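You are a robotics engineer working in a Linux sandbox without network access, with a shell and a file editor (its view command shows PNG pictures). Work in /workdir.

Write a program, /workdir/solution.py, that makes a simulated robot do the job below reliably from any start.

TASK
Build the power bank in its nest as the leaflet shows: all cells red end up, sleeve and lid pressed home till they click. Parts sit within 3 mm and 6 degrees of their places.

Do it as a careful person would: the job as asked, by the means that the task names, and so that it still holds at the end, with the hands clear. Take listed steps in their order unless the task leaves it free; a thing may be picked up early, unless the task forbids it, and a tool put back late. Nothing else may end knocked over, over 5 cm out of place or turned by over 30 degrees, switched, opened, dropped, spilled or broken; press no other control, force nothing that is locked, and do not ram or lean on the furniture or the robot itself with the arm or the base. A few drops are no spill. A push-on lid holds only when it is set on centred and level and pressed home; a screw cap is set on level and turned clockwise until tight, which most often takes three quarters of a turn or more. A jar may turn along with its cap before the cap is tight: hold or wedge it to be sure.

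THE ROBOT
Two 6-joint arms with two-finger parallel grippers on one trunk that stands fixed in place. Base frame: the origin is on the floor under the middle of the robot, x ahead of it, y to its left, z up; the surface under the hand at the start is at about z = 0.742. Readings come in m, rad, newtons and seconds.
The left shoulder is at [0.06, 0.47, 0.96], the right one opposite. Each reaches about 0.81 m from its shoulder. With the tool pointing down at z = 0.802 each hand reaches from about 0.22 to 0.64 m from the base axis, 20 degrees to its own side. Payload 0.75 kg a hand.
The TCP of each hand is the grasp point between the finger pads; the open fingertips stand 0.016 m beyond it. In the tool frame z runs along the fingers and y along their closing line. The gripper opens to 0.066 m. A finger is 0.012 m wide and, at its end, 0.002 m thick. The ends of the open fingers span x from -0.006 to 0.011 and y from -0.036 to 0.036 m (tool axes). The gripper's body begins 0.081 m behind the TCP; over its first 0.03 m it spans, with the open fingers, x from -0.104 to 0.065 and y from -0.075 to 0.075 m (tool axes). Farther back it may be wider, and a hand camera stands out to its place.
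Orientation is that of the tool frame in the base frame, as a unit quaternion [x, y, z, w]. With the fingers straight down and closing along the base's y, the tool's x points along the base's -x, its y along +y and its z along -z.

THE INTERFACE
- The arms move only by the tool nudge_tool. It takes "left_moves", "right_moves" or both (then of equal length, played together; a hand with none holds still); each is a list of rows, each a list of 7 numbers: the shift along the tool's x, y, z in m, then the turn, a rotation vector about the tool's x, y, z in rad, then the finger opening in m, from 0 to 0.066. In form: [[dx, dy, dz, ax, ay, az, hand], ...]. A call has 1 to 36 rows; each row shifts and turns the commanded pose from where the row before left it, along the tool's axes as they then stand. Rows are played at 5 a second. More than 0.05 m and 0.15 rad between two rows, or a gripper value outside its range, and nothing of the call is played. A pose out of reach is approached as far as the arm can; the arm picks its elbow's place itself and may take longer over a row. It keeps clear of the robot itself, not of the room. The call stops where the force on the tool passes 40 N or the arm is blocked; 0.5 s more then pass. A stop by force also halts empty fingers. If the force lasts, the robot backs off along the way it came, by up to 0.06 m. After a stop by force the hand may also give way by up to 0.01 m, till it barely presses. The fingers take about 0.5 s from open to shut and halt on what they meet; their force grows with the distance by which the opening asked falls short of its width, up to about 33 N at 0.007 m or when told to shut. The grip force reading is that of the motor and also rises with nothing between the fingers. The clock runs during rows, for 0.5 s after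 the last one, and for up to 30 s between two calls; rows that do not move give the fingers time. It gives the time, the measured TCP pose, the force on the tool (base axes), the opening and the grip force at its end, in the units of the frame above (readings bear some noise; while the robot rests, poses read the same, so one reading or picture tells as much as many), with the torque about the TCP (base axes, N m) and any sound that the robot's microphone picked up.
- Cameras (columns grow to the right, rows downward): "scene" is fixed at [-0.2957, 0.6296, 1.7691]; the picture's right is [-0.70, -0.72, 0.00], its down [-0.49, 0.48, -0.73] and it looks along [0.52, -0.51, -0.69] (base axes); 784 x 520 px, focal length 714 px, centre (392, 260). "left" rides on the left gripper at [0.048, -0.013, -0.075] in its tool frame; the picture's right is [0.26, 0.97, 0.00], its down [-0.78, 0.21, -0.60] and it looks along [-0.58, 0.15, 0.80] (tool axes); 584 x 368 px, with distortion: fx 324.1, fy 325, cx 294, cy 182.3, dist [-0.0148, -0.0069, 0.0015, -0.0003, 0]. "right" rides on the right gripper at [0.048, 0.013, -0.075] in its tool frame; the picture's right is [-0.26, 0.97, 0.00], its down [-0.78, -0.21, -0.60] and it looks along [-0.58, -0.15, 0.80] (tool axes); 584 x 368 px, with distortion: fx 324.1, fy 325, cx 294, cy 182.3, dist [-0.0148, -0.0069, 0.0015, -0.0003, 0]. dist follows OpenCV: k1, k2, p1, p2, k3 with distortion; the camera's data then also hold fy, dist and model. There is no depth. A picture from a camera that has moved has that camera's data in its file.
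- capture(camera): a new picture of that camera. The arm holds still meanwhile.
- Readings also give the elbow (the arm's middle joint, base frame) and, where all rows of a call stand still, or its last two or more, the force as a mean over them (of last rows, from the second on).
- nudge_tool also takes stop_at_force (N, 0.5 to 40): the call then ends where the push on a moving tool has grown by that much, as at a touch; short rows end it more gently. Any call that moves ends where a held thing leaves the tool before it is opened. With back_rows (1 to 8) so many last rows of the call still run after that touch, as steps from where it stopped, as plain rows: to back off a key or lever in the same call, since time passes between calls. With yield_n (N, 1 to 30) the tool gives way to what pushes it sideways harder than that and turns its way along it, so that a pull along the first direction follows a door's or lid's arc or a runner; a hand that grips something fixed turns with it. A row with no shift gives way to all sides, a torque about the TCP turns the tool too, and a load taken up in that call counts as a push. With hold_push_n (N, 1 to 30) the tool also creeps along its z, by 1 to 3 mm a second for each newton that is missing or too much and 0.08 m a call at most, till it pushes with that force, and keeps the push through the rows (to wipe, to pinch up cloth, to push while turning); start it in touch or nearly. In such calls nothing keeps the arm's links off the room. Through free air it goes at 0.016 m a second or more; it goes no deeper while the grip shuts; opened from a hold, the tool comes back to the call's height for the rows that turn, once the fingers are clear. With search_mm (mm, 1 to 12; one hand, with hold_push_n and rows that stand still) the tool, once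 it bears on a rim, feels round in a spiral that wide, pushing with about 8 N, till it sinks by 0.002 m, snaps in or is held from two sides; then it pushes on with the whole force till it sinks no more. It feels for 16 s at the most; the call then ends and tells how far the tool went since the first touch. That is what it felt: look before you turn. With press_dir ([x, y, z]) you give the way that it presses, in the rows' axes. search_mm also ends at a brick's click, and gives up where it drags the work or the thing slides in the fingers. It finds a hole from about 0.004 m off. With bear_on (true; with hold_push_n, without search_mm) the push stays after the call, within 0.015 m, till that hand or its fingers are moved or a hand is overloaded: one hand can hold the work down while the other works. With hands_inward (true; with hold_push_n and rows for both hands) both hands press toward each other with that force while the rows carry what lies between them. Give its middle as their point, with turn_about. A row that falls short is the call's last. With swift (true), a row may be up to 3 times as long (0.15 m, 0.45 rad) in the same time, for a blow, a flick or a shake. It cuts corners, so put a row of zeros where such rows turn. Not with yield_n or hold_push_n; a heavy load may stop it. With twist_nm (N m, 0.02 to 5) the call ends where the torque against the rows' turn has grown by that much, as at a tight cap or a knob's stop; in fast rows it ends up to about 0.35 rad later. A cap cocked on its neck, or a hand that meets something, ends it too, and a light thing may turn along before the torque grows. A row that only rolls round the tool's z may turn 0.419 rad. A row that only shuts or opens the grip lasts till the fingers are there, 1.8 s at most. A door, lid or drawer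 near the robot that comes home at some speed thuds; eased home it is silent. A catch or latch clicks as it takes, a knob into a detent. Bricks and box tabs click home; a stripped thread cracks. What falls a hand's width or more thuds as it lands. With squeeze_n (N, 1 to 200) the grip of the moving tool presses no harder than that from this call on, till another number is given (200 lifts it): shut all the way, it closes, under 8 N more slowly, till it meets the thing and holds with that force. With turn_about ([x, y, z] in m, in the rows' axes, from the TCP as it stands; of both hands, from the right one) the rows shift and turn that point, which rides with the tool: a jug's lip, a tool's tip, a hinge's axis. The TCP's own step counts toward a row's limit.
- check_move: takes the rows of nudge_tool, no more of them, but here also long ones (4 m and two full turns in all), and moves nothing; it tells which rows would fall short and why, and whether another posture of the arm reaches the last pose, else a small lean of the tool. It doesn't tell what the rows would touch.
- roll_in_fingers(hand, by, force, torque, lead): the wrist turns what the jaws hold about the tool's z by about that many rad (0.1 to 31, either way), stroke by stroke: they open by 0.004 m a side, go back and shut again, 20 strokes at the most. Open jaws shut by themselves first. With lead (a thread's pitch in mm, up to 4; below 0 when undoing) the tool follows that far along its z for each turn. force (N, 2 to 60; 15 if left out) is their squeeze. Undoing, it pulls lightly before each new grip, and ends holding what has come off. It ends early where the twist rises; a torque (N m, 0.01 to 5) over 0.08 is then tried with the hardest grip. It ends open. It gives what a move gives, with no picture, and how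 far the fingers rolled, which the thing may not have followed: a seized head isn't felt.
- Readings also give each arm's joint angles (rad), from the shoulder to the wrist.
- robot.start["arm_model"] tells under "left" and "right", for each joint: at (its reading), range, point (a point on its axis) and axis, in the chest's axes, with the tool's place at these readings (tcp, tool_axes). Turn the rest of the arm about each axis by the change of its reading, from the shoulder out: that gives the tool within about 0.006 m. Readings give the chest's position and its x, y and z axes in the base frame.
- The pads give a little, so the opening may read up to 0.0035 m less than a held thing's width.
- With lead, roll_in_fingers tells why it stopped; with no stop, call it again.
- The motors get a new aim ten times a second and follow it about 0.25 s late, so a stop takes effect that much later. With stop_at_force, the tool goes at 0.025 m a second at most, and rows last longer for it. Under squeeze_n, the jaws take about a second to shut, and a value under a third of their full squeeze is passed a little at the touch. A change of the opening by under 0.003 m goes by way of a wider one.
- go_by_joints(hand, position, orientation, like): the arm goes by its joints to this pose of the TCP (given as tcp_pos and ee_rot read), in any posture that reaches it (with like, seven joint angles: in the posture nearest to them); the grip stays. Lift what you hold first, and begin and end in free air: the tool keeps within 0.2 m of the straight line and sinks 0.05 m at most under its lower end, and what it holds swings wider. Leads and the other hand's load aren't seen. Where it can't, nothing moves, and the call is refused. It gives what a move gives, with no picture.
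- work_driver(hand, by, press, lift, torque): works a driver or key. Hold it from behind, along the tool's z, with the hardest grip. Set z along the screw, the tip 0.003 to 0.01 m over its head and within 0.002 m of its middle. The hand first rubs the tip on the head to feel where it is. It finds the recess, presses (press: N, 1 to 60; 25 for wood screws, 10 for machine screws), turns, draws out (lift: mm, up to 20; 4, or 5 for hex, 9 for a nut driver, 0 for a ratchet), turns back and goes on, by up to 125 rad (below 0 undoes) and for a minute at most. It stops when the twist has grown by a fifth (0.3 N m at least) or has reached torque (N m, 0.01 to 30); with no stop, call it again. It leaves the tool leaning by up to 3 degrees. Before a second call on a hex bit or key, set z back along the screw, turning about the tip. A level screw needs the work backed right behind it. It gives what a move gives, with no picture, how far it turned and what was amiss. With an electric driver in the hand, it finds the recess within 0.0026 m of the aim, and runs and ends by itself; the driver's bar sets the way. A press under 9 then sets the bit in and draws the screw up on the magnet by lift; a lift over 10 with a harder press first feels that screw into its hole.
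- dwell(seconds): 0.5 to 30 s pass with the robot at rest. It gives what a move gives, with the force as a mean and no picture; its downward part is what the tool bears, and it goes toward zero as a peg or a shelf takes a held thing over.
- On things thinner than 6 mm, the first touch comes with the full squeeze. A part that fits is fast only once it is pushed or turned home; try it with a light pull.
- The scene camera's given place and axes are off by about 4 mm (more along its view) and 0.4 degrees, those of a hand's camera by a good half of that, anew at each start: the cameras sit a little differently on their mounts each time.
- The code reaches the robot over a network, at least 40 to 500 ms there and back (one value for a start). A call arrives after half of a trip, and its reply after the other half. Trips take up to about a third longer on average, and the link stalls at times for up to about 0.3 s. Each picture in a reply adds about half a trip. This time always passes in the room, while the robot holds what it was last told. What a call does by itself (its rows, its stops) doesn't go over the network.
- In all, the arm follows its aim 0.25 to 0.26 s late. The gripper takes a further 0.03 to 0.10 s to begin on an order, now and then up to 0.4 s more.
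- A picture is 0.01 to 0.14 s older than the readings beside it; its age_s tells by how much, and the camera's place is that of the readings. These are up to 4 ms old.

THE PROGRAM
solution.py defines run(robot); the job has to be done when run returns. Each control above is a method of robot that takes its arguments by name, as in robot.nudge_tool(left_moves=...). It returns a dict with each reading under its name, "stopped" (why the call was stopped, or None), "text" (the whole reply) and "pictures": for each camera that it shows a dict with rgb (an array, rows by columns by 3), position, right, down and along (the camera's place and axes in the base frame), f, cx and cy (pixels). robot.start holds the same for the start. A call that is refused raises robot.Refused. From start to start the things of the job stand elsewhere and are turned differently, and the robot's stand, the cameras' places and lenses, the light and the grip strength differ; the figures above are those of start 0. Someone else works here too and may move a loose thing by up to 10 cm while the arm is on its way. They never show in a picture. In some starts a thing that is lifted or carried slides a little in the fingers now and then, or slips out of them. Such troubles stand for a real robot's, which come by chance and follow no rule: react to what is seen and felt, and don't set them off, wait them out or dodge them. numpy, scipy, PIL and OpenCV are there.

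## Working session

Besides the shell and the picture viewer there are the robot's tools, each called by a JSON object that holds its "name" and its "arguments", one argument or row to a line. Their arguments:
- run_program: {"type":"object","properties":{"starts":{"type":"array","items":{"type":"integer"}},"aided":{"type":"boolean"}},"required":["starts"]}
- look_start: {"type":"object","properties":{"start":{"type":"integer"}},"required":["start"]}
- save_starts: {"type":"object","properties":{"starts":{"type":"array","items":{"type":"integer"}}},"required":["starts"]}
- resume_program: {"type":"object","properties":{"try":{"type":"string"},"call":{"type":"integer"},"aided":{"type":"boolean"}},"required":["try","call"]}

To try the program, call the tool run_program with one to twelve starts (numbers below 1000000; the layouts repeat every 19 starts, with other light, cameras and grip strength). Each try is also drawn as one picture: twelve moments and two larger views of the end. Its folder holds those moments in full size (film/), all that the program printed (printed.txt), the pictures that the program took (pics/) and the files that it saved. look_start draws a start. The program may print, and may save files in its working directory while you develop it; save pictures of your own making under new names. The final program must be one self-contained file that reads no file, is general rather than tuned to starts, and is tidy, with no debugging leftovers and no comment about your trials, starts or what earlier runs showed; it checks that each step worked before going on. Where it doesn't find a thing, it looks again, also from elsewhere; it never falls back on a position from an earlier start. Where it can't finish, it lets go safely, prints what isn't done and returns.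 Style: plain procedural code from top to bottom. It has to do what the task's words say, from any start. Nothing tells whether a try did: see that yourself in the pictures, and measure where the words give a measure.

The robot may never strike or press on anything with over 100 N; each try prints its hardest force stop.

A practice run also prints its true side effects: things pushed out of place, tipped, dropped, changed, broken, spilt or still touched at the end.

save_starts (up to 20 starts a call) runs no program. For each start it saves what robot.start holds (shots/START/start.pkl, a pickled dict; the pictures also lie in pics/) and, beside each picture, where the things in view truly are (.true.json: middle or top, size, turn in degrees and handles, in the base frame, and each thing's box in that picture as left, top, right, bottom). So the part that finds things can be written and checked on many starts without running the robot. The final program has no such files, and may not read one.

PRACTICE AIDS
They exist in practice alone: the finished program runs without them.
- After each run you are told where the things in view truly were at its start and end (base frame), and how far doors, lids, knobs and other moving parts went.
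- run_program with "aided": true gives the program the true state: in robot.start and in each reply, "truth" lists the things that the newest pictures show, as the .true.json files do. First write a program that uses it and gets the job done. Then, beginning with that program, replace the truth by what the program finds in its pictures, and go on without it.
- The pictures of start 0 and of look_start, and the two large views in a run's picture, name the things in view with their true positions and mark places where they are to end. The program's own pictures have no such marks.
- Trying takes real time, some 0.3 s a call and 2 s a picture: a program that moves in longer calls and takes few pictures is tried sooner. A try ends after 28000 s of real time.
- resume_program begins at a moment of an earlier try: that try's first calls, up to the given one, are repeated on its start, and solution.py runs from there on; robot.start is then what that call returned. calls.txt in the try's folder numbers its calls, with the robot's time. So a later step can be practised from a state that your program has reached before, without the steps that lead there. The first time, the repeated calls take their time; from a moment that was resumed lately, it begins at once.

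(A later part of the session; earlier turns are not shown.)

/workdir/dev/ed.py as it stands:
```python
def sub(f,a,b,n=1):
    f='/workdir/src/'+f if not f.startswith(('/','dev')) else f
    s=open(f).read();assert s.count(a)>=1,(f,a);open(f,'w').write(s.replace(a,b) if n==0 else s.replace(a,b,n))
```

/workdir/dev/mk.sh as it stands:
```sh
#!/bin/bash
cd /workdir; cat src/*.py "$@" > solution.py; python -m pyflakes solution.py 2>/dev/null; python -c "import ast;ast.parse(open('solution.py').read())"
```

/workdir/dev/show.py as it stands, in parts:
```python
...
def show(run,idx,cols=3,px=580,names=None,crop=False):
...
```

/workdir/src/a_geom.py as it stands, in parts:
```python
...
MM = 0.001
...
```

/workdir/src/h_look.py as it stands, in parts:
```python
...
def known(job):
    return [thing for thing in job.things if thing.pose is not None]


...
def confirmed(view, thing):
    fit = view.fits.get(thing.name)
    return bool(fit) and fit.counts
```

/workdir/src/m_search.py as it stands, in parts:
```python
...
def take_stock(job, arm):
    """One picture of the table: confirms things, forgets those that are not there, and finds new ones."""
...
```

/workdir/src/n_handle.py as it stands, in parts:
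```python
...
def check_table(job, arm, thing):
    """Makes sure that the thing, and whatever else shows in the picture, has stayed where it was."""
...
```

```bash
cd /workdir; cat src/m_search.py src/n_handle.py
```

```text
# ----------------------------------------------------------------------------
# Searching: where to point a camera, and what to conclude from what it shows.
# ----------------------------------------------------------------------------

FIRST_VIEWS = (  # the point looked at, heading and slant in degrees, and distance; for the left arm
    ((0.42, 0.10), -15, 33, 0.40), ((0.28, 0.08), -20, 18, 0.35), ((0.30, 0.34), 0, 15, 0.35),
    ((0.43, 0.34), 0, 28, 0.37), ((0.59, 0.32), 0, 42, 0.42), ((0.60, 0.10), -10, 48, 0.55))


def loose_things(job):
    return [thing for thing in known(job) if thing.width and not thing.holder and not thing.built]


def is_sure(thing):
    """A thing is surely there once it has been seen from two directions."""
    return thing.ends_seen > 0 and (np.array(thing.sightings) @ thing.sightings[0]).min() < np.cos(10 * DEG)


def lose(job, thing):
    """Forgets where a thing is; the search for it will begin there."""
    near = np.exp(-(np.linalg.norm((GROUND - middle_of(thing))[..., :2], axis=2) / 0.12) ** 2)
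    job.unseen = np.maximum(job.unseen * (0.25 if thing.fallen or is_sure(thing) else 1), 0.1 + near)
    job.mat &= near < 0.88
    thing.pose = thing.holder = None
    job.hints, job.followed = [], []


def unsettle(job, thing):
    """Has a thing looked for afresh from the side before anything relies on its place."""
    doubt(job, thing, free_axes(thing, thing.pose, (4, 4, 2), 3, 5))
    thing.sightings, thing.misses = thing.sightings[-1:], 0


def mistaken(job, view, thing, fit):
    """Whether the thing turned half round, or another of its colour and width, fits the picture better."""
    blinds, spread = blinds_for(job, view, thing), at_rest(thing, thing.pose, 1.5, 1.5)
    rivals = [locate(view, other.form, thing.pose @ level((0, 0, 0), yaw), spread, blinds)
              for other in job.things if (other.colour, other.width) == (thing.colour, thing.width) and not other.built
              for yaw in (0, np.pi)[other is thing:3 - min(other.folds, 2)]]
    return any(rival.support > fit.support + 0.06 for rival in filter(None, rivals))


def note_ground(job, view):
    """Keeps the maps of where bare mat is, and of where nobody has looked yet or something new lies."""
    points = GROUND.reshape(-1, 3)
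    blinds = [(form, T, 4 * MM) for form, T, _ in blinds_for(job, view)]
    away = np.linalg.norm(points - view.pose[:3, 3], axis=1)
    seen = unhidden(view, points, blinds) & (away < 0.5)
    bare = share_of(view, "mat", points[seen, None]) > 0.5
    job.unseen.flat[seen] = np.where(job.mat.flat[seen] & ~bare, 0.5, job.unseen.flat[seen] * away[seen] * 1.2)
    job.mat.flat[seen] = bare
    for thing in loose_things(job):
        if lies_flat(thing, thing.pose):
            job.mat.flat[hidden(thing.form, thing.pose, middle_of(thing) + 3 * UP, points, 8 * MM)] = True


def take_stock(job, arm):
    """One picture of the table: confirms things, forgets those that are not there, and finds new ones."""
    things = [thing for thing in known(job) if thing.kind in ("nest", "stand")] + loose_things(job)
    view = look(job, arm, things)
    for thing in things:
        fit = view.fits[thing.name]
        if fit and fit.shown > 0.6 and in_range(view, thing, middle_of(thing)):
            if fit.counts and thing.width and thing.folds < ROUND and not is_lying(thing) and mistaken(job, view, thing, fit):
                thing.misses = 2
            elif fit.counts and fit.support > thing.good - 0.1:
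                note_sighting(job, view, thing)
            elif fit.shown > 0.8 and not fit.counts and not thing.built:
                thing.misses += 1
        if thing.misses >= min(len(thing.sightings), 2):
            lose(job, thing)
    discover(job, view)
    note_ground(job, view)
    return view


def camera_toward(target, heading, slant, distance):
    """A camera pose that shows the target in the part of the picture that the fingers leave free."""
    ray = about_z(heading) @ about_y(np.pi - slant) @ UP
    return pose(target - distance * ray, about_z(heading) @ about_y(np.pi - slant - 17 * DEG) @ about_z(np.pi / 2))


def face(job, target, distance, thing=None):
    """Takes a free hand to where its camera sees the target, from a direction not yet tried; gives its arm."""
    cameras = np.array([camera_toward(target, heading * DEG, slant * DEG, distance * farther)
                        for heading in range(0, 360, 20) for slant in (8, 22, 36, 50) for farther in (1, 1.3)])
    rays = unit(target - cameras[:, :3, 3])
    shunned = [ray for point, ray in job.faced[-30:] if size(point - target) < 0.04] + (thing.sightings if thing else [])
    costs = sum(3 * np.exp((rays @ ray - 1) / 0.03) for ray in shunned) + np.tile((0, 1), len(rays) // 2)
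    if thing and (not thing.ends_seen or is_lying(thing) and thing.folds < ROUND):
        costs = costs + 5 * (np.abs(rays @ thing.pose[:3, 2]) < 0.5)
    options = []
    for arm in job.arms.values():
        tools = cameras @ inv(arm.mount)
        effort = 0.3 * np.linalg.norm(motor_angles(arm, tools) - arm.joints, axis=1) + posture_cost(arm, tools)
        options += [(cost, arm, tool, ray) for cost, tool, ray in zip(costs + effort, tools, rays)
                    if np.isfinite(cost) and not load_of(job, arm)]
    cloud, others = cloud_of(known(job)), [other for other in known(job) if other is not thing]
    for _, arm, tool, ray in sorted(options, key=lambda option: option[0]):
        eye = (tool @ arm.mount)[:3, 3]
        if (not any(hidden(other.form, pose_of(other), eye, target[None] - 12 * MM * ray, 3 * MM) for other in others)
                and room_at(job, arm, motor_angles(arm, tool), cloud) > 25 * MM):
            job.faced.append((target, ray))
            arm.opening = WIDE_OPEN
            travel(job, arm, tool)
            return arm
    return None


def least_seen(job):
    """The patch of open table that most needs a look; on or near the mat, and rather where no mat showed."""
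    points = GROUND.reshape(-1, 3)
    for thing in known(job):
        job.unseen.flat[hidden(thing.form, pose_of(thing), middle_of(thing) + 3 * UP, points, 4 * MM)] = 0
    beside_mat = cv2.distanceTransform(np.uint8(~job.mat), cv2.DIST_L2, 3) * PITCH
    aside = np.maximum(np.abs(GROUND[..., 1] - job.named["leaflet"].pose[1, 3]) - 0.4, 0)
    need = job.unseen ** 2 * (3 - 2 * job.mat) / (1 + (beside_mat / 0.06) ** 2 + (aside / 0.04) ** 2)
    inside = within_bounds(job, GROUND)
    return points[(cv2.GaussianBlur(need * inside, (0, 0), 2) * inside).argmax()]


def best_hint(job):
    """The most promising near miss of a thing that is still missing; each place is looked at twice at most."""
    missing = {thing.kind for thing in job.things if thing.pose is None}
    hints = [hint for hint in job.hints
             if hint.thing.kind in missing and within_bounds(job, hint.pose[:3, 3])
             and sum(size(point - hint.pose[:3, 3]) < 0.04 for point in job.followed) < 2
             and not overlaps(job, hint.thing, hint.pose)]
    return max(hints, key=lambda hint: hint.promise + (hint.thing.kind == "stand"), default=None)


def look_at(job, target, distance, thing=None):
    with contextlib.suppress(Trouble):
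        arm = face(job, target, distance, thing)
        if arm:
            take_stock(job, arm)


def search(job, most=40):
    """Looks round till every thing has been found and seen from two sides, with so many pictures at most.
    A part that stays missing is taken to have fallen. The cell stand is only in the way, so it is looked
    for only where there is a hint of it."""
    for count in range(most):
        for thing in job.things:
            thing.fallen |= count == 14 and thing.pose is None and thing.width > 0
        thing = next((thing for thing in known(job) if thing.kind in KINDS and not is_sure(thing)), None)
        missing, hint = any(thing.pose is None for thing in job.things if thing.kind != "stand"), best_hint(job)
        if hint and (hint.thing.kind == "stand" or not thing and count % 3 < 2):
            job.followed.append(hint.pose[:3, 3])
            look_at(job, apply(hint.pose, hint.thing.form["middle"]), 0.17 + hint.thing.form["radius"])
        elif thing:
            sightings = len(thing.sightings)
            look_at(job, middle_of(thing), 0.17 + thing.form["radius"], thing)
            if thing.pose is not None and len(thing.sightings) == sightings:
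                thing.misses += 0.5
                if thing.misses >= 1.5:
                    lose(job, thing)
        elif missing:
            target = least_seen(job)
            look_at(job, target + 5 * MM * UP, 0.28)
            job.unseen[np.linalg.norm(GROUND - target, axis=2) < 0.04] *= 0.5
        else:
            return


def survey(job):
    """A first look from high above the near edge of the table, where nothing tall can be in the way."""
    views = []
    for arm, side in zip(job.arms.values(), SIDES):
        for (x, y), heading, slant, distance in FIRST_VIEWS:
            camera = camera_toward(np.array([x, side * y, TABLE]), side * heading * DEG, slant * DEG, distance)
            with contextlib.suppress(Trouble):
                travel(job, arm, camera @ inv(arm.mount))
            views.append(take_stock(job, arm))
    leaflet, T = job.named["leaflet"], find_leaflet(job, views)
    for thing in known(job):
        if hidden(leaflet.form, T, views[-1].pose[:3, 3], middle_of(thing)[None], -10 * MM) and not is_sure(thing):
            lose(job, thing)
    for arm in job.arms.values():
        arm.fence = T[0, 3] + 75 * MM
    if job.named["nest"].pose is None:
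        believe(job, leaflet, T, spread_of(0, 0))
    else:
        believe_on(job, leaflet, job.named["nest"], inv(job.named["nest"].pose) @ T, spread_of(0, 0))
# ----------------------------------------------------------------------------
# Handling: picking up, lowering into a place, letting go.
# ----------------------------------------------------------------------------

SQUEEZE = 32
LIGHT_PUSH, HARD_PUSH = 4 * MM, 28 * MM
FEEL_ROUND = np.array([(0, 0, 0), (0, 0, 0), (1, 0, 0), (-1, 0, 0), (0, 1, 0), (0, -1, 0)]) * 1.2 * MM


def lower(job, arm, miss_of, until, entry=-np.inf, within=0.9 * MM):
    """Lowers the tool till it is `until` above its goal or is held up, steering by the miss that
    `miss_of` tells. Above the height `entry` it is in free air, and goes no lower till the
    level miss is small enough for the height that is left. Gives the height that it has got to."""
    height, stuck, waits = -miss_of()[2], 0, 0
    for _ in range(80):
        miss = miss_of()
        sunk, height = height + miss[2], -miss[2]
        free = height > entry
        if free and sunk > MM:
            arm.drag = np.clip(bearing(arm), 0, 8 * MM)
        pressed = bearing(arm) - arm.drag
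        stuck = stuck + 1 if pressed > 0.6 * LIGHT_PUSH and sunk < 0.4 * MM else 0
        to_go = height - (max(entry, until) if height > entry - 2 * MM else until)
        wait = free and waits < 14 and size(miss[:2]) > within + np.clip(0.2 * (to_go - 3 * MM), 0, 2.5 * MM)
        if stuck > 3 or height < until + 0.5 * MM and not wait:
            break
        sink = min(np.clip(0.5 * to_go, 2.5 * MM, 8 * MM), height - until + 0.5 * MM) * (not wait)
        steer(job, arm, miss, max(min(sink, LIGHT_PUSH * (1 + free) - pressed), -MM), free)
        waits += wait
    return -miss_of()[2]


def come_down_to(job, arm, tool):
    follow(job, arm, [motor_angles(arm, tool)], stride=15 * MM)


def grips(arm, thing):
    return abs(arm.gap - width_of(thing) + MM) < 3 * MM


def check_table(job, arm, thing):
    """Makes sure that the thing, and whatever else shows in the picture, has stayed where it was."""
    expected = [(other, other.pose) for other in known(job)]
    view = take_stock(job, arm)
    for other, T in expected:
        gone = other.pose is None or other is thing and not confirmed(view, thing)
        if gone or size(step_between(T, other.pose) / np.repeat([20 * MM, 20 * DEG], 3)) > 1:
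            raise Trouble(f"the {other.kind} is not where it was")


def pick_up(job, arm, thing, grip):
    def miss():
        return apply(thing.pose @ grip, TIP) - apply(tool_pose(arm), TIP)

    clear = max(apply(thing.pose, thing.form["corners"])[:, 2].max() - apply(thing.pose @ grip, TIP)[2], 0)
    arm.opening = WIDE_OPEN
    travel(job, arm, raised(thing.pose @ grip, clear + HOVER))
    doubt(job, thing, free_axes(thing, thing.pose, (3, 3, 0.5), 0.3, 3))
    check_table(job, arm, thing)
    come_down_to(job, arm, raised(thing.pose @ grip, clear + 28 * MM))
    come_down_to(job, arm, raised(thing.pose @ grip, clear + 14 * MM))
    check_table(job, arm, thing)
    arm.opening = opening_for(thing, 4 * MM)
    by_touch = apply(thing.pose @ grip, TIP)[2] < MAT + 2 * MM and thing.height < 5 * MM
    height = lower(job, arm, miss, *((-3 * MM, 2 * MM) if by_touch else (0,)), within=1.2 * MM)
    for other in [job.named["stand"], *loose_things(job)]:
        if other.pose is not None and other is not thing and size(middle_of(other) - middle_of(thing)) < 0.2:
            doubt(job, other, free_axes(other, other.pose, (1.2, 1.2, 0.1), 0.2, 1))
    if height > (3.5 if by_touch else 2) * MM:
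        raise Trouble(f"the fingers do not get round the {thing.kind}")
    set_opening(job, arm, 0, squeeze_n=SQUEEZE)
    if not grips(arm, thing):
        set_opening(job, arm, max(opening_for(thing, 4 * MM), arm.gap + 6 * MM))
        raise Trouble(f"the {thing.kind} is not in the fingers")
    take_hold(job, arm, thing)
    rise(job, arm, HOVER)
    get_clear(job, arm)
    check_load(job, arm, thing)


def take_hold(job, arm, thing):
    """The jaws centre the thing and square it to their closing line; the rest stays as it was seen."""
    middle = pose(UP * thing.height / 2)
    held = inv(tool_pose(arm)) @ thing.pose @ middle
    axis = held[:3, 2 if thing.folds == ROUND or on_its_side(thing) else 1]
    held = moved(held, np.r_[0, -held[1, 3], 0, np.cross(axis, unit(axis * ((1, 0, 1) if thing.folds == ROUND else (0, 1, 0))))])
    held, thing.lay = held @ inv(middle), is_lying(thing)
    believe(job, thing, held, spread_of((0, 0.3, 0), (0.4, 0, 0.4)) + slide_in_jaws(held, 1, 1.5), arm)


def slide_in_jaws(held, shift, angle):
    """The covariance of a slide along the pads, and of a swing about the line between them."""
    X = carried_to(TIP, held[:3, 3])
    return X @ spread_of((shift, 0.05, shift), (0.05, angle, 0.05)) @ X.T


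def allow_for_swing(job, view, thing):
    """Starts a held thing's estimate anew if the picture shows it clearly slid or swung in the fingers."""
    def fit_at(swing, shift, angle):
        held = pose(TIP, about_y(swing * DEG)) @ pose(-TIP) @ thing.pose
        spread = axes @ slide_in_jaws(held, shift, angle) @ axes.T + spread_of(0.4, 0.4)
        return locate(view, thing.form, tool @ held, spread, blinds, 2)

    tool, blinds = tool_pose(view.arm), blinds_for(job, view, thing)
    axes = np.kron(np.eye(2), tool[:3, :3])
    steady = fit_at(0, 0.8, 1.5)
    swung = max(filter(None, (fit_at(swing, 2.5, 2.5) for swing in (0, -5, 5, -10, 10, -16, 16))),
                key=lambda fit: fit.evidence, default=None)
    if swung and swung.support > thing.fair and (not steady or swung.evidence > steady.evidence + 12):
        held = inv(tool) @ swung.pose
        believe(job, thing, held, spread_of(0.3, 0.4) + slide_in_jaws(held, 1, 1.5), view.arm)


def check_load(job, arm, thing, others=()):
    """Sees how the thing now sits in the fingers."""
    for shift, angle in ((0.5, 1), (4, 6)):
        view = look(job, arm, others)
        allow_for_swing(job, view, thing)
        doubt(job, thing, slide_in_jaws(thing.pose, shift, angle))
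        fit = track(job, view, thing, blinds_for(job, view, thing))
        if fit and fit.counts and grips(arm, thing):
            return
    raise Trouble(f"the {thing.kind} does not show in the fingers")


def landmarks(job, place):
    nest = job.named["nest"]
    return [nest] + [place.base] * (place.base is not nest) if place.base else []


def miss_of_place(thing, place):
    return pose_at(place)[:3, 3] - pose_of(thing)[:3, 3]


def put_down(job, arm, thing, place, spin):
    """Lowers the held thing into a place. Where it meets the rim, it is lifted and tried a little aside."""
    def tool_goal():
        return pose_at(place) @ spin @ inv(thing.pose)

    def miss():
        return miss_of_place(thing, place) + aside

    around = landmarks(job, place)
    for base in around[1:]:
        doubt(job, base, spread_of((0.3, 0.3, 0.1), (0.1, 0.1, 0.3)))
    travel(job, arm, raised(tool_goal(), place.entry + HOVER))
    check_load(job, arm, thing, around)
    come_down_to(job, arm, raised(tool_goal(), place.entry + 30 * MM))
    for aside in FEEL_ROUND:
        come_down_to(job, arm, raised(tool_goal(), place.entry + 17 * MM))
        check_load(job, arm, thing, around)
        if place.base:
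            lower(job, arm, miss, max(place.entry + 6 * MM, place.lift + 3 * MM), within=1.5 * MM)
            look(job, arm, [thing, *around])
        height = lower(job, arm, miss, place.lift or -MM, place.entry, 0.9 * MM if place.base else 5 * MM)
        if place.lift > place.entry:
            look(job, arm, [thing, *around])
            height = lower(job, arm, miss, place.lift, place.entry, 0.4 * MM)
        if height < place.lift + (2 if place.base else 6) * MM or height < place.entry - 4 * MM:
            return
        rise(job, arm, 28 * MM)
    raise Trouble(f"the {thing.kind} does not go into its place")


def press_home(job, arm, thing, place, clicks):
    """Pushes harder and harder till there have been more than `clicks` clicks."""
    for _ in range(12):
        if job.clicks > clicks or bearing(arm) > HARD_PUSH:
            break
        steer(job, arm, miss_of_place(thing, place), 4 * MM)
    if job.clicks == clicks:
        raise Trouble(f"the {thing.kind} does not click")


def let_go(job, arm, thing, place):
    """Eases the grip, then opens as wide as there is room, with the arm slack so that it does not spring aside."""
    if not place.lift:
        slacken(job, arm)
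    tool, cloud = tool_pose(arm), cloud_of(known(job))
    openings = [opening_for(thing, margin * MM) for margin in (8 if place.base else 30, 6, 4.5, 3.2, 1.5)]
    rooms = [distance_to(jaws_shape(round(opening / MM)), tool, cloud, 2 * MM) for opening in openings]
    spread = free_axes(thing, pose_at(place), 2.5, 3, 2)
    if place.base:
        believe_on(job, thing, place.base, place.offset, spread)
    else:
        believe(job, thing, raised(pose_of(thing), place.offset[2, 3] - pose_of(thing)[2, 3]), spread)
    send(job, arm, np.zeros((2, 6)), squeeze_n=3)
    set_opening(job, arm, openings[-1])
    opening = openings[np.argmax(np.array(rooms) >= min(1.5 * MM, rooms[-1]))]
    if opening > arm.opening + 3 * MM:
        set_opening(job, arm, opening)
    rise(job, arm, HOVER)
    set_opening(job, arm, WIDE_OPEN)


def slide(job, thing, shift):
    """Drags a thing a little way with the shut fingertips, pressing lightly on its top; gives the arm."""
    points = apply(thing.pose, thing.cloud) - middle_of(thing)
    top = thing.cloud[np.argmax(points[:, 2] - np.linalg.norm(points[:, :2], axis=1))]
    turns = [about_z(heading * DEG) @ about_y(np.pi - slant * DEG)
             for heading in range(0, 360, 20) for slant in range(-30, 31, 15)]
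    tools = np.array([pose(apply(thing.pose, top) - R @ TIP, R) for R in turns])
    cloud = cloud_of(other for other in known(job) if other is not thing)
    options = [(cost + crowding(arm, thing, thing.pose, raised(tool, 3 * MM), 0, cloud), arm, tool)
               for arm in job.arms.values()
               for cost, tool in zip(posture_cost(arm, tools) + posture_cost(arm, raised(tools, HOVER)), tools)
               if np.isfinite(cost)]
    cost, arm, tool = min(options, key=lambda option: option[0], default=(np.inf, None, None))
    if not np.isfinite(cost):
        raise Trouble(f"the fingers cannot get at the {thing.kind}")
    arm.opening = WIDE_OPEN
    travel(job, arm, raised(tool, HOVER))
    check_table(job, arm, thing)
    arm.opening = 0
    come_down_to(job, arm, raised(pose(apply(thing.pose, top) - tool[:3, :3] @ TIP, tool[:3, :3]), 18 * MM))
    lower(job, arm, lambda: apply(thing.pose, top) - apply(tool_pose(arm), TIP), -12 * MM, np.inf)
    shift_aim(job, arm, shift, stride=3 * MM)
    slacken(job, arm)
    rise(job, arm, HOVER)
    set_opening(job, arm, WIDE_OPEN)
    return arm
```

```bash
cd /workdir; cat src/o_main.py; grep -n "button" runs/032_start6/dbg.txt | tail -40
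```

```text
# ----------------------------------------------------------------------------
# The job.
# ----------------------------------------------------------------------------

ORDER = ("cap", "green", "cage", *["cell"] * 6, "blue", "red", "button", "sleeve", "lid")
LATCHING = ("sleeve", "lid")
MOST_LEGS = 24
TIP_OVERS = ((0.55, 2), (0.72, 2), (0.72, 15), (0.82, 28), (0.85, 42))  # share of the steepest lean, and drop in mm
SEATS = {  # what a part sits on and where; over that, the heights of the first touch and of letting go; in mm
    "cap": ("nest", (0, 0, 0.2), 3.5, (0,)),
    "green": ("cap", (0, 0, 7.8), 5.2, (6.5, 8, 9.5, 11, 13)),
    "cage": ("cap", (0, 0, 9.4), 3.6, (0,)),
    "cell": ("cage", (0, 0, 0.9), 35, (10, 14, 18, 22, 26)),
    "blue": ("cage", (0, 0, 67.4), 13, (0,)),
    "red": ("cage", (0, 0, 74.1), 5.4, (0,)),
    "button": ("red", (*SWITCH, 3.65), 3.7, (0,)),
    "sleeve": ("cap", (0, 0, 7), 85, (0,)),
    "lid": ("sleeve", (0, 0, 75.4), 7, (0,)),
}


def begin(robot):
    """The records of both arms and of all things. Each camera's mount is trued up on its own fingers."""
    names = [name for kind in KINDS for name in ([f"cell {k + 1}" for k in range(6)] if kind == "cell" else [kind])]
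    job = Record(robot=robot, arms={}, things=[], clicks=0, setbacks=0, faced=[], hints=[], followed=[],
                 dice=np.random.default_rng(0),
                 spread=block_diag(ARM_SPREAD, ARM_SPREAD, np.zeros((6 * len(names) + 6,) * 2)),
                 mat=np.zeros(GROUND.shape[:2], bool), unseen=np.ones(GROUND.shape[:2]))
    for k, name in enumerate(names + ["leaflet"]):
        sort = name.split()[0]
        job.things.append(Record(name=name, kind=sort, pose=None, holder=None, built=False, fallen=False, slot=48 + 6 * k,
                                 **vars(KINDS.get(sort) or kind(leaflet_shape(), "pale"))))
    job.named = {thing.name: thing for thing in job.things}
    for k, hand in enumerate(HANDS):
        joints = joints_read(robot.start, hand)
        mount = inv(tool_at(hand, joints)) @ view_of(robot.start["pictures"][hand]).stated
        job.arms[hand] = Record(hand=hand, slot=24 * k, joints=joints, zeros=np.zeros(6), mount=mount,
                                stated_mount=mount, base=np.eye(4), wobble=np.zeros(6), aim=joints,
                                aim_known=False, opening=WIDE_OPEN, gap=robot.start[hand + "_opening"],
                                fence=WORK_AREA[1, 0], sticks=False, drag=0)
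    for arm in job.arms.values():
        view = take_view(job, arm)
        track(job, view, Record(form=view.jaws, pose=np.eye(4), holder=arm, slot=None, fair=0.6, good=0.6), [])
        arm.tint = finger_tint(view)
    return job


def seats_for(job, sort):
    base, (x, y, z), entry, lifts = SEATS[sort]
    offsets = [pose(np.array([*xy, z]) * MM) for xy in (POCKETS if sort == "cell" else [(x, y)])]
    taken = [thing.pose[:3, 3] for thing in job.things if thing.built and thing.kind == sort]
    return [site(job.named[base], offset, entry * MM, lift * MM, lift / 8) for offset in offsets for lift in lifts
            if all(size((job.named[base].pose @ offset)[:3, 3] - other) > 10 * MM for other in taken)]


def seat_under(job, thing):
    """The free seat that a part is in or right over, if there is one."""
    seats = seats_for(job, thing.kind) if job.named[SEATS[thing.kind][0]].pose is not None else []
    return min((place for place in seats if size(miss_of_place(thing, place)[:2]) < 12 * MM),
               key=lambda place: size(miss_of_place(thing, place)[:2]), default=None)


def spots_for(job, thing, R=np.eye(3), count=12, drop=0.0, cost=0.0):
    """Places on the bare mat, away from the nest, where a thing that is turned by R can be set down or dropped."""
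    free, stance = np.uint8(job.mat), resting(thing.form, R)
    others = cloud_of(other for other in known(job) if other is not thing)
    cells = np.round((others[:, :2] - GROUND[0, 0, :2]) / PITCH).astype(int)
    free[tuple(cells[((cells >= 0) & (cells < free.shape)).all(axis=1)].T)] = 0
    radius = np.linalg.norm(apply(stance, thing.form["corners"])[:, :2], axis=1).max()
    radius = thing.form["radius"] if drop else radius
    room = cv2.distanceTransform(np.pad(free, 1), cv2.DIST_L2, 5)[1:-1, 1:-1].ravel() * PITCH - radius
    points = GROUND.reshape(-1, 3)
    away = np.linalg.norm(points - job.named["nest"].pose[:3, 3], axis=1)
    costs = 3 * np.maximum(1 - room / (45 * MM), 0) + 3 * np.maximum(1 - (away - radius) / 0.14, 0)
    scores = (room > 14 * MM) * (away > radius + 75 * MM) * (away < 0.42) / (1 + costs + 5 * np.abs(points[:, 1]))
    yaws = np.arange(0, 360 / (thing.folds if R[2, 2] == 1 else 1), 30) * DEG
    return [site(None, level(points[k], yaw) @ stance, drop, drop, cost + costs[k])
            for k in best_apart(points * (1, 1, 0), scores, 50 * MM, count) for yaw in yaws]


def tip_overs(job, thing):
    """Places where a part that has fallen over is let go leaning, so that it falls upright."""
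    axis, half = ((1, 0, 0), thing.width / 2) if on_its_side(thing) else ((0, 1, 0), thing.form["high"][0])
    steepest = np.array(axis) * np.arctan2(half, thing.height / 2)
    return [place for rank, (share, drop) in enumerate(TIP_OVERS) for side in (SIDES if thing.folds == 1 else (1,))
            for place in spots_for(job, thing, turn(side * share * steepest), 4, drop * MM, 2 + 2 * rank)]


def on_nest(job, thing):
    local = apply(inv(job.named["nest"].pose) @ pose_of(thing), thing.cloud)
    return (np.abs(local[:, :2]) < (52 * MM, 45 * MM)).all(axis=1).any()


def way_for(job, thing, to_seat, obstacles=None):
    """The next leg toward a thing's seat, or else toward a spot where it stands upright and out of the way."""
    upright, lying = spots_for(job, thing), []
    if is_lying(thing) and thing.kind == "cell":
        lying = spots_for(job, thing, LYING[:3, :3])
    elif is_lying(thing):
        to_seat, upright = False, upright + tip_overs(job, thing)
        angles = (90, -90) if thing.height > 5 * MM else (180,)
        lying = [place for angle in angles for place in spots_for(job, thing, about_y(angle * DEG), 6)]
    goals, spots = (seats_for(job, thing.kind), upright + lying) if to_seat else (upright, lying)
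    if width_of(thing) > WIDE_OPEN - 6 * MM:
        return None
    rolls = (0,) if thing.holder or thing.folds == ROUND or is_lying(thing) else (0, 4 * DEG, 8 * DEG)
    best = None
    for roll in rolls if goals else ():
        if not best or best.cost > RELAY_COST * (1 + roll / (4 * DEG)):
            best = cheapest([best, plan(job, thing, goals, spots, obstacles or known(job), roll)])
    return best and Record(**vars(best), thing=thing, to_seat=to_seat)


def hindrance(job, leg):
    """The loose thing that is most in the way of the hand on this leg."""
    def room(other):
        jaws, cloud = jaws_shape(round(opening_for(leg.thing, 4 * MM) / MM)), cloud_of([other])
        return min(distance_to(form, T, cloud) for form in (HAND, jaws) for T in (leg.thing.pose @ leg.grip, leg.tool))

    return min((other for other in loose_things(job) if other is not leg.thing), key=room, default=None)


def cheapest(legs):
    return min(filter(None, legs), key=lambda leg: leg.cost, default=None)


def next_leg(job, sort):
    """What to move next so that a thing of this sort gets built in."""
    for thing in known(job):
        if thing.holder:
            to_seat = thing.kind == sort and job.setbacks % 2 == 0
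            return way_for(job, thing, to_seat) or way_for(job, thing, False)
    loose = loose_things(job)
    astray = [thing for thing in loose if is_lying(thing) or on_nest(job, thing)]
    leg = cheapest(way_for(job, thing, thing.kind == sort) for thing in astray)
    if leg:
        return leg
    wanted = [thing for thing in loose if thing.kind == sort]
    leg = cheapest(way_for(job, thing, True) for thing in wanted)
    if not leg or leg.cost > 2 * RELAY_COST:
        fixed = [thing for thing in known(job) if thing.built or not thing.width]
        free = cheapest(way_for(job, thing, True, fixed) for thing in wanted)
        if free and (not leg or leg.cost > free.cost + RELAY_COST):
            return way_for(job, hindrance(job, free), False) or leg
    return leg


def sits_in(thing, T, place):
    """Whether a thing at T is down in its seat."""
    local = inv(pose_at(place)) @ T
    height, tilt = (5 * MM, 6 * DEG) if thing.kind == "cell" else (2 * MM, (7 if thing.folds == ROUND else 2.5) * DEG)
    middle = apply(local, thing.form["middle"]) - thing.form["middle"]
    return size(middle[:2]) < 2.5 * MM and middle[2] < height and tilt_of(local) < tilt


def inspect(job, arm, thing, place):
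    """Makes sure that a thing sits in its seat: it has to fit the picture there about as well as
    anywhere near. If in doubt, it is looked at from a second and a third side."""
    snug = free_axes(thing, pose_at(place), (0.6, 0.6, 0.3), 0.3, 0.8)
    for _ in range(3):
        view = look(job, arm, [*landmarks(job, place), thing])
        blinds, free_fit = blinds_for(job, view, thing), view.fits[thing.name]
        if thing.kind == "cell" and confirmed(view, thing) and red_end_seen(view, thing.pose, blinds) == False:
            turn_ends(job, thing)
            raise Trouble("the cell is the wrong way up")
        fits = (free_fit, locate(view, thing.form, pose_at(place), 2 * snug, blinds))
        if thing.built or confirmed(view, thing) and any(
                fit.support > free_fit.support - 0.04 and sits_in(thing, fit.pose, place) for fit in filter(None, fits)):
            believe_on(job, thing, place.base, place.offset, snug)
            track(job, view, thing, blinds)
            thing.built = True
            return
        doubt(job, thing, free_axes(thing, thing.pose, 1.5, 2, 2))
        arm = face(job, middle_of(thing) + thing.form["middle"][2] * UP, 0.17 + thing.form["radius"], thing) or arm
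    raise Trouble(f"the {thing.kind} does not sit in its place")


def carry(job, leg):
    thing, arm = leg.thing, leg.arm
    if not thing.holder:
        pick_up(job, arm, thing, leg.grip)
        leg = way_for(job, thing, leg.to_seat) or leg
    latches, clicks = leg.place.base and thing.kind in LATCHING, job.clicks
    try:
        put_down(job, arm, thing, leg.place, leg.spin)
        if latches:
            press_home(job, arm, thing, leg.place, clicks)
    except Trouble:
        if not (latches and job.clicks > clicks and seat_under(job, thing) and grips(arm, thing)):
            raise
    thing.built = bool(latches)
    let_go(job, arm, thing, leg.place)
    if leg.place.base:
        inspect(job, arm, thing, leg.place)
    elif leg.place.lift:
        lose(job, thing)
    elif not confirmed(take_stock(job, arm), thing):
        raise Trouble(f"the {thing.kind} does not stand where it was put")


def settle(job, sort, clicked):
    """Sees to a part that has come to lie in its seat, or has caught on its rim; tells whether there is one."""
    for thing in loose_things(job):
        place = thing.kind == sort and not is_lying(thing) and seat_under(job, thing)
        if place and sits_in(thing, thing.pose, place) and (clicked or sort not in LATCHING):
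            arm = face(job, middle_of(thing) + thing.form["middle"][2] * UP, 0.17 + thing.form["radius"], thing)
        elif place and sort == "green":
            way = miss_of_place(thing, place) + 15 * MM * thing.pose[:3, 2]
            arm = slide(job, thing, unit(way * (1, 1, 0)) * (size(miss_of_place(thing, place)[:2]) + 5 * MM))
            doubt(job, place.base, spread_of((1, 1, 0.1), (0.1, 0.1, 1)))
            believe_on(job, thing, place.base, place.offset, spread_of(2.5, (3, 3, 2)))
        else:
            continue
        if arm:
            inspect(job, arm, thing, place)
            return True
    return False


def work_loose(job, sort):
    """Where no way is found for a part, it is first looked at anew, and then drawn away from what is next to it."""
    for thing in [thing for thing in loose_things(job) if thing.kind == sort][:1]:
        if job.setbacks % 2:
            others = cloud_of(other for other in known(job) if other is not thing)
            away = middle_of(thing) - others[np.linalg.norm(others - middle_of(thing), axis=1).argmin()]
            slide(job, thing, about_z(job.dice.normal(0, 0.1 * job.setbacks)) @ unit(away * (1, 1, 0)) * 40 * MM)
            thing.fallen = True
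            lose(job, thing)
        else:
            unsettle(job, thing)


def get_ready(job):
    """Notices a thing that has left the fingers, and takes the hands out from among the things."""
    for arm in job.arms.values():
        thing = load_of(job, arm)
        if thing and not grips(arm, thing):
            thing.fallen, place = True, seat_under(job, thing)
            if place:
                believe_on(job, thing, place.base, raised(place.offset, 3 * MM), free_axes(thing, pose_at(place), 2, 3, 2))
                unsettle(job, thing)
            else:
                lose(job, thing)
        get_clear(job, arm)


def build_in(job, sort):
    """Gets one more thing of this sort into its seat; tells whether that worked."""
    done, clicks, stuck, job.setbacks = sum(thing.built for thing in job.things), job.clicks, 0, 0
    for _ in range(MOST_LEGS):
        leg = None
        try:
            get_ready(job)
            at_hand = any(thing.kind == sort and not thing.built for thing in known(job))
            search(job, 8 if at_hand and job.named["nest"].pose is not None else 30)
            if job.named["nest"].pose is None:
                return False
            if job.setbacks % 4 == 3 or not settle(job, sort, job.clicks > clicks):
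                leg = next_leg(job, sort)
                stuck = 0 if leg else stuck + 1
                if not leg:
                    work_loose(job, sort)
                    raise Trouble(f"no way is found to take the {sort} to its place")
                carry(job, leg)
        except Trouble as trouble:
            print(f"Setback: {trouble}.")
            job.setbacks += 1
            for thing in loose_things(job):
                if thing is leg.thing if leg else thing.kind == sort and seat_under(job, thing):
                    unsettle(job, thing)
        if sum(thing.built for thing in job.things) > done:
            return True
        if stuck > 5:
            break
    return False


def finish(job):
    """Sets down whatever is still held, and takes both hands away."""
    for arm in job.arms.values():
        for _ in range(3):
            with contextlib.suppress(Trouble):
                get_ready(job)
                leg = load_of(job, arm) and way_for(job, load_of(job, arm), False)
                if leg:
                    carry(job, leg)
                park(job, arm)


def run(robot):
    job = begin(robot)
    survey(job)
    search(job)
    left = list(ORDER)
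    while left and build_in(job, left[0]):
        left.pop(0)
    finish(job)
    print(f"Not done: {', '.join(left)}." if left else "The power bank is built; sleeve and lid have clicked.")
6:[7]   FOUND button at 374.2 7.8 746.7 yaw -4 tilt 0
7:[9]   look1l: nest 0.83/1.0/17.6 lid 0.98/0.8/15.2 cap 0.70/0.8/13.7 cell 6 0.82/1.0/8.4 button 0.75/1.0/11.0
18:[20]   look6r: nest 0.87/0.8/4.0 lid 0.96/0.7/4.9 cell 6 0.92/0.5/4.2 button 0.72/1.0/4.4
21:[22]   look7r: nest 0.85/1.0/3.0 lid 0.97/1.0/3.2 blue 0.98/0.9/3.9 cap 0.75/0.7/2.3 cell 1 0.96/0.6/2.0 cell 2 0.68/1.0/1.7 cell 3 0.70/1.0/1.6 cell 4 0.70/1.0/1.6 cell 6 0.79/1.0/2.5 button 0.66/1.0/2.8
54:[62] !! button knock failed the button is not where it was
124:[143]   look40l: nest 0.76/0.7/0.6 stand 0.97/0.4/0.3 cage 0.88/0.6/0.9 lid 0.72/0.7/0.4 green? 0.60/0.5/0.4 blue 0.70/0.8/0.5 red? 0.45/0.7/0.5 sleeve? 0.41/1.0/0.4 cap 0.70/0.5/0.7 cell 2 0.82/0.4/0.5 cell 3 0.86/0.5/0.4 cell 4 0.92/0.2/0.7 cell 5 0.88/0.3/1.0 cell 6 0.78/1.0/0.5 button 0.79/1.0/1.6
```

```bash
cd /workdir; sed -n 30,60p runs/032_start6/dbg.txt | cut -c1-330; cat dev/show.py dev/cu.py; cat dev/x4.py
```

```text
[35]   look13l: cage 0.91/1.0/0.2 cell 1 0.84/1.0/0.9 cell 2 0.67/1.0/0.5 cell 3 0.66/1.0/0.6 cell 4 0.65/1.0/0.4
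[36]   face 470.8 202.8 753.2 None left
[37]   look14l: nest 0.99/0.3/0.0 cage 0.97/0.9/0.2 cap? 0.99/0.1/0.2 cell 1 0.88/1.0/0.4 cell 2 0.61/1.0/0.3 cell 3 0.64/1.0/0.3 cell 4 0.61/1.0/0.3
[38]   face 470.8 202.8 753.2 None left
[39]   look15l: nest 0.94/0.3/0.2 cap 0.80/0.8/0.6 cell 1 1.00/0.3/0.2 cell 2 0.77/1.0/0.1 cell 3 0.78/1.0/0.1 cell 4 0.77/1.0/0.2 cell 6 0.88/0.7/0.4
[41]   face 476.6 -420.7 760.4 red right
[42]   look16r: blue 0.99/0.7/0.4 red 0.96/1.0/0.3
[43]   face 500.0 -220.0 747.0 None right
[44]   look17r: nest 0.92/0.6/0.4 lid 1.00/0.3/0.5 green 0.95/1.0/0.7 cap? 0.79/0.1/0.2 cell 2 0.74/0.7/0.3 cell 3 0.75/0.2/0.3 cell 4 0.63/1.0/0.2
[45]   face 500.0 -310.0 747.0 None right
[46]   look18r: nest 0.89/0.6/0.2 green 0.97/1.0/0.2 blue 0.90/1.0/0.2 cap? 0.78/0.1/0.1 cell 2 0.93/0.2/0.1 cell 4 0.79/0.5/0.1
[48]   face 670.0 290.0 747.0 None left
[49]   look19l: cell 1 0.88/1.0/0.3
[51]   face 510.0 -420.0 747.0 None right
[52]   look20r: red 0.95/1.0/0.1
[54]   face 310.0 260.0 747.0 None left
[55]   look21l: nest? 1.00/0.1/0.0 cage 0.96/1.0/0.3 cap 0.68/0.6/0.2 cell 1 0.92/0.9/0.1 cell 2 0.62/0.3/0.1 cell 3 0.64/1.0/0.2 cell 5 0.82/1.0/0.9
[57]   face 290.0 -380.0 747.0 None right
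[58]   look22r: nest 0.92/0.2/0.1 green 0.96/1.0/0.2 blue 0.89/1.0/0.2 red 0.92/0.7/0.2
[58]   FOUND sleeve at 322.4 -330.4 781.4 yaw 19 tilt 0
[59]   face 322.4 -330.4 781.4 sleeve right
[60]   look23r: lid? 1.00/0.1/0.1 green 0.98/0.9/0.1 blue 0.88/1.0/0.1 red 0.92/0.7/0.2 sleeve 0.99/1.0/0.2
[60] !! cap cannot knock
[62]   look24r: nest 0.90/1.0/0.1 green? 0.93/0.1/0.1 cap? 0.88/0.1/0.1 cell 4? 0.31/0.1/0.1 cell 6 0.78/0.3/0.2
[62] !! button knock failed the button is not where it was
[65]   look25l: cage 0.94/1.0/0.5 cell 2 0.77/0.9/0.3 cell 3? 0.93/0.1/0.3 cell 4? 0.10/0.1/0.3 cell 5 0.79/1.0/1.3
[68]   look26l: cage 0.97/1.0/0.2 cell 2? 0.44/0.3/0.1 cell 3 0.91/0.2/0.2 cell 5 0.83/1.0/0.3
[68]        -0.6 -2.9 -72.0 p -0.4 s 8.0 F -4.0 -6.9 3.9
[69]        -1.2 -1.5 -64.7 p 0.4 s 8.0 F -5.5 -2.2 1.1
[70]        -0.5 -0.0 -57.2 p 1.1 s 8.0 F -3.7 -0.2 1.2
[71]        -0.7 0.6 -48.8 p 0.8 s 8.0 F -1.8 -1.9 3.2
import sys
sys.path.insert(0,'/workdir/dev')
from lib import *
def load(run):
    f=glob.glob(f'/workdir/runs/{run}*/log.pkl')[0];return pickle.load(open(f,'rb'))
def show(run,idx,cols=3,px=580,names=None,crop=False):
    job,LOG,V=load(run)[:3];forms={**{k:x.form for k,x in KINDS.items()},**{t.name:t.form for t in job.things if t.kind not in KINDS or t.kind=="cell"}};ims=[]
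    for i in idx:
        v=V[i]
        if hasattr(v,'jpg'): v.rgb=cv2.imdecode(v.jpg,1)
        it=[(forms[n],v.poses[n]) for n in (names or v.fits) if n in v.poses]
        im=overlay(v,it,[(jaws_shape(round(v.gap/MM)),v.tool,0)],box=None if crop else 'all',px=px)
        cv2.putText(im,f'{i} {v.tag}',(3,14),0,.5,(0,255,255));ims.append(im)
    mont(ims,'/workdir/v/a.png',cols)
if __name__=='__main__':
    show(sys.argv[1],eval(sys.argv[2]),int(sys.argv[3]),int(sys.argv[4]),sys.argv[5].split(',') if len(sys.argv)>5 and sys.argv[5] else None,len(sys.argv)>6)
import sys;sys.path.insert(0,'/workdir/dev')
from show import *
ims=[]
for run,i,name in eval(sys.argv[1]):
    job,LOG,V=load(run);v=V[i];v.rgb=cv2.imdecode(v.jpg,1);t=job.named[name]
    im=overlay(v,[(t.form,v.poses[name])],px=int(sys.argv[3]),pad=14);cv2.putText(im,f'{i} {name}',(3,14),0,.5,(0,255,255));ims.append(im)
mont(ims,'/workdir/v/a.png',int(sys.argv[2]))
def knock(job,name,R,drop):
    t=job.named[name];goals=[p for r in (R,R.T) for p in spots_for(job,t,r,5,drop*MM)]
    leg=goals and plan(job,t,goals,[],known(job),0)
    if not leg: print(name,'cannot knock');return False
    pick_up(job,leg.arm,t,leg.grip);leg=plan(job,t,goals,[],known(job),0) or leg
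    put_down(job,leg.arm,t,leg.place,leg.spin);let_go(job,leg.arm,t,leg.place);t.fallen=True;lose(job,t);return True
def right(job,name):
    t=job.named[name];job.setbacks=0
    for k in range(6):
        try:
            get_ready(job);n=len(VIEWS);search(job,10)
            if t.pose is None: print(name,'NOT FOUND views',n,len(VIEWS));return
            print('  ',where(t),'up',pose_of(t)[2,:3],'views',n,len(VIEWS))
            if not t.holder and not is_lying(t): return True
            leg=way_for(job,t,False)
            if not leg: print('   no way');job.setbacks+=1;work_loose(job,t.kind);continue
            carry(job,leg)
        except Trouble as e:
            print('   setback',e);job.setbacks+=1
            if t.pose is not None and not t.holder: unsettle(job,t)
def _run(robot):
    job=begin(robot);survey(job);search(job)
    for name,R,drop in KNOCKS:
        try:
            if knock(job,name,R,drop):
                if not right(job,name) and job.named[name].pose is None: job.named[name].kind='gone'
        except Trouble as e: print(name,'knock failed',e);get_ready(job)
    finish(job)
KNOCKS=[('cap',about_y(112*DEG),35),('button',about_y(80*DEG),12),('cage',about_y(80*DEG),2),('sleeve',about_y(80*DEG),2),('cage',turn((70*DEG,0,0)),25),('blue',about_y(112*DEG),35),('green',about_y(112*DEG),35)]
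```

```bash
cd /workdir; python dev/show.py 032_start6 "[24,7,6]" 2 700 button,nest
```

```text
(no output)
```

View /workdir/v/a.png

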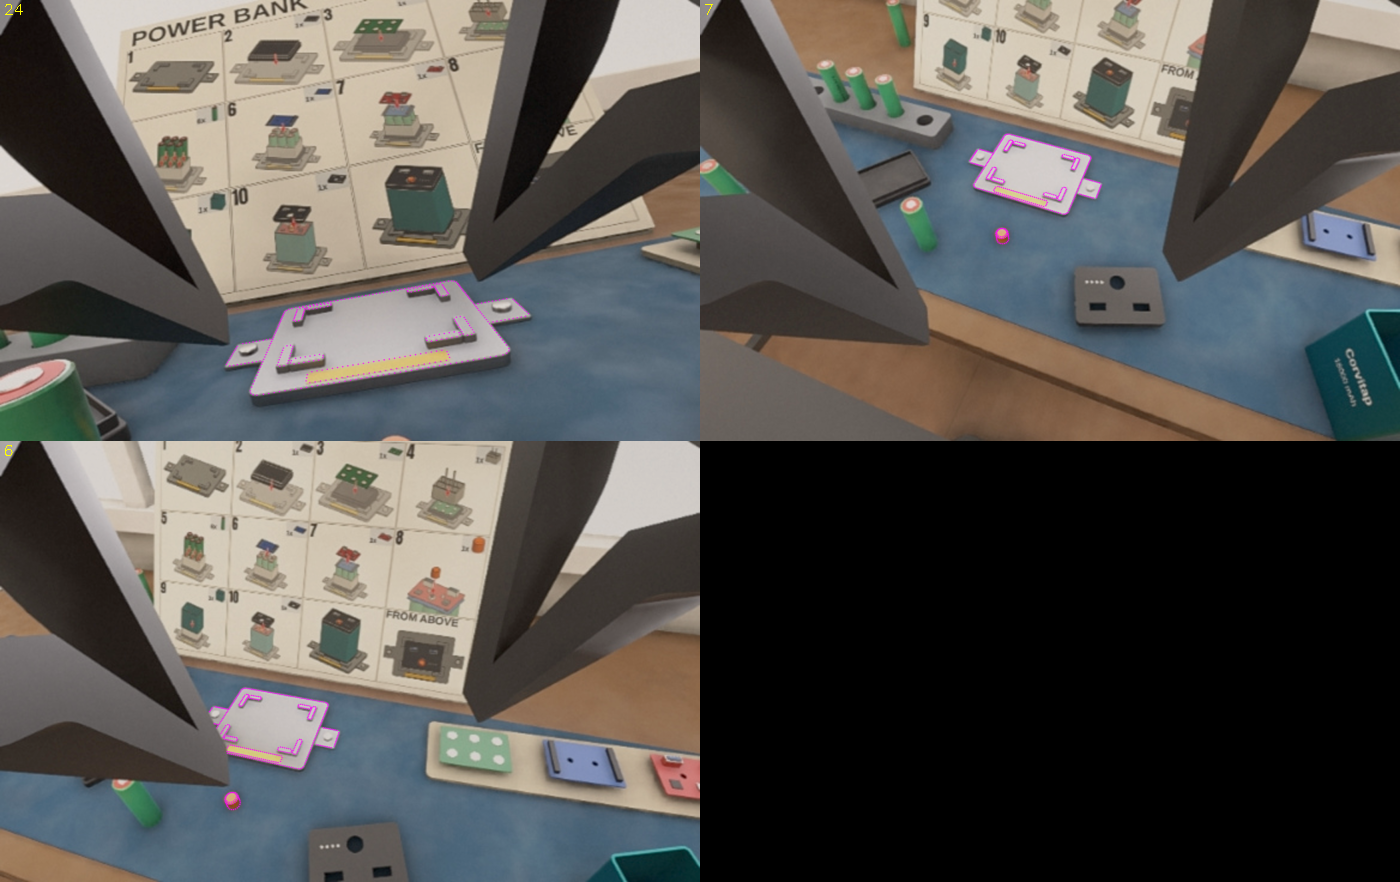

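```bash
cd /workdir; rm -rf bak/src_e; cp -r src bak/src_e; cat > /tmp/e.py <<'E'
import sys;sys.path.insert(0,'/workdir/dev')
from ed import sub
sub('n_handle.py','''def check_table(job, arm, thing):
    """Makes sure that the thing, and whatever else shows in the picture, has stayed where it was."""
    expected = [(other, other.pose) for other in known(job)]
    view = take_stock(job, arm)
    for other, T in expected:
        gone = other.pose is None or other is thing and not confirmed(view, thing)
''','''def check_table(job, arm, thing, close=False):
    """Makes sure that whatever shows in the picture has stayed where it was. From `close` by, the thing has to show."""
    expected = [(other, other.pose) for other in known(job)]
    view = take_stock(job, arm)
    fit = view.fits.get(thing.name)
    missed = not confirmed(view, thing) and (close or fit and fit.shown > 0.6)
    for other, T in expected:
        gone = other.pose is None or other is thing and missed
''')
sub('n_handle.py','''clear + 14 * MM))
    check_table(job, arm, thing)''','''clear + 14 * MM))
    check_table(job, arm, thing, close=True)''')
E
python /tmp/e.py; dev/mk.sh dev/h2.py
```

```text
(no output)
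```

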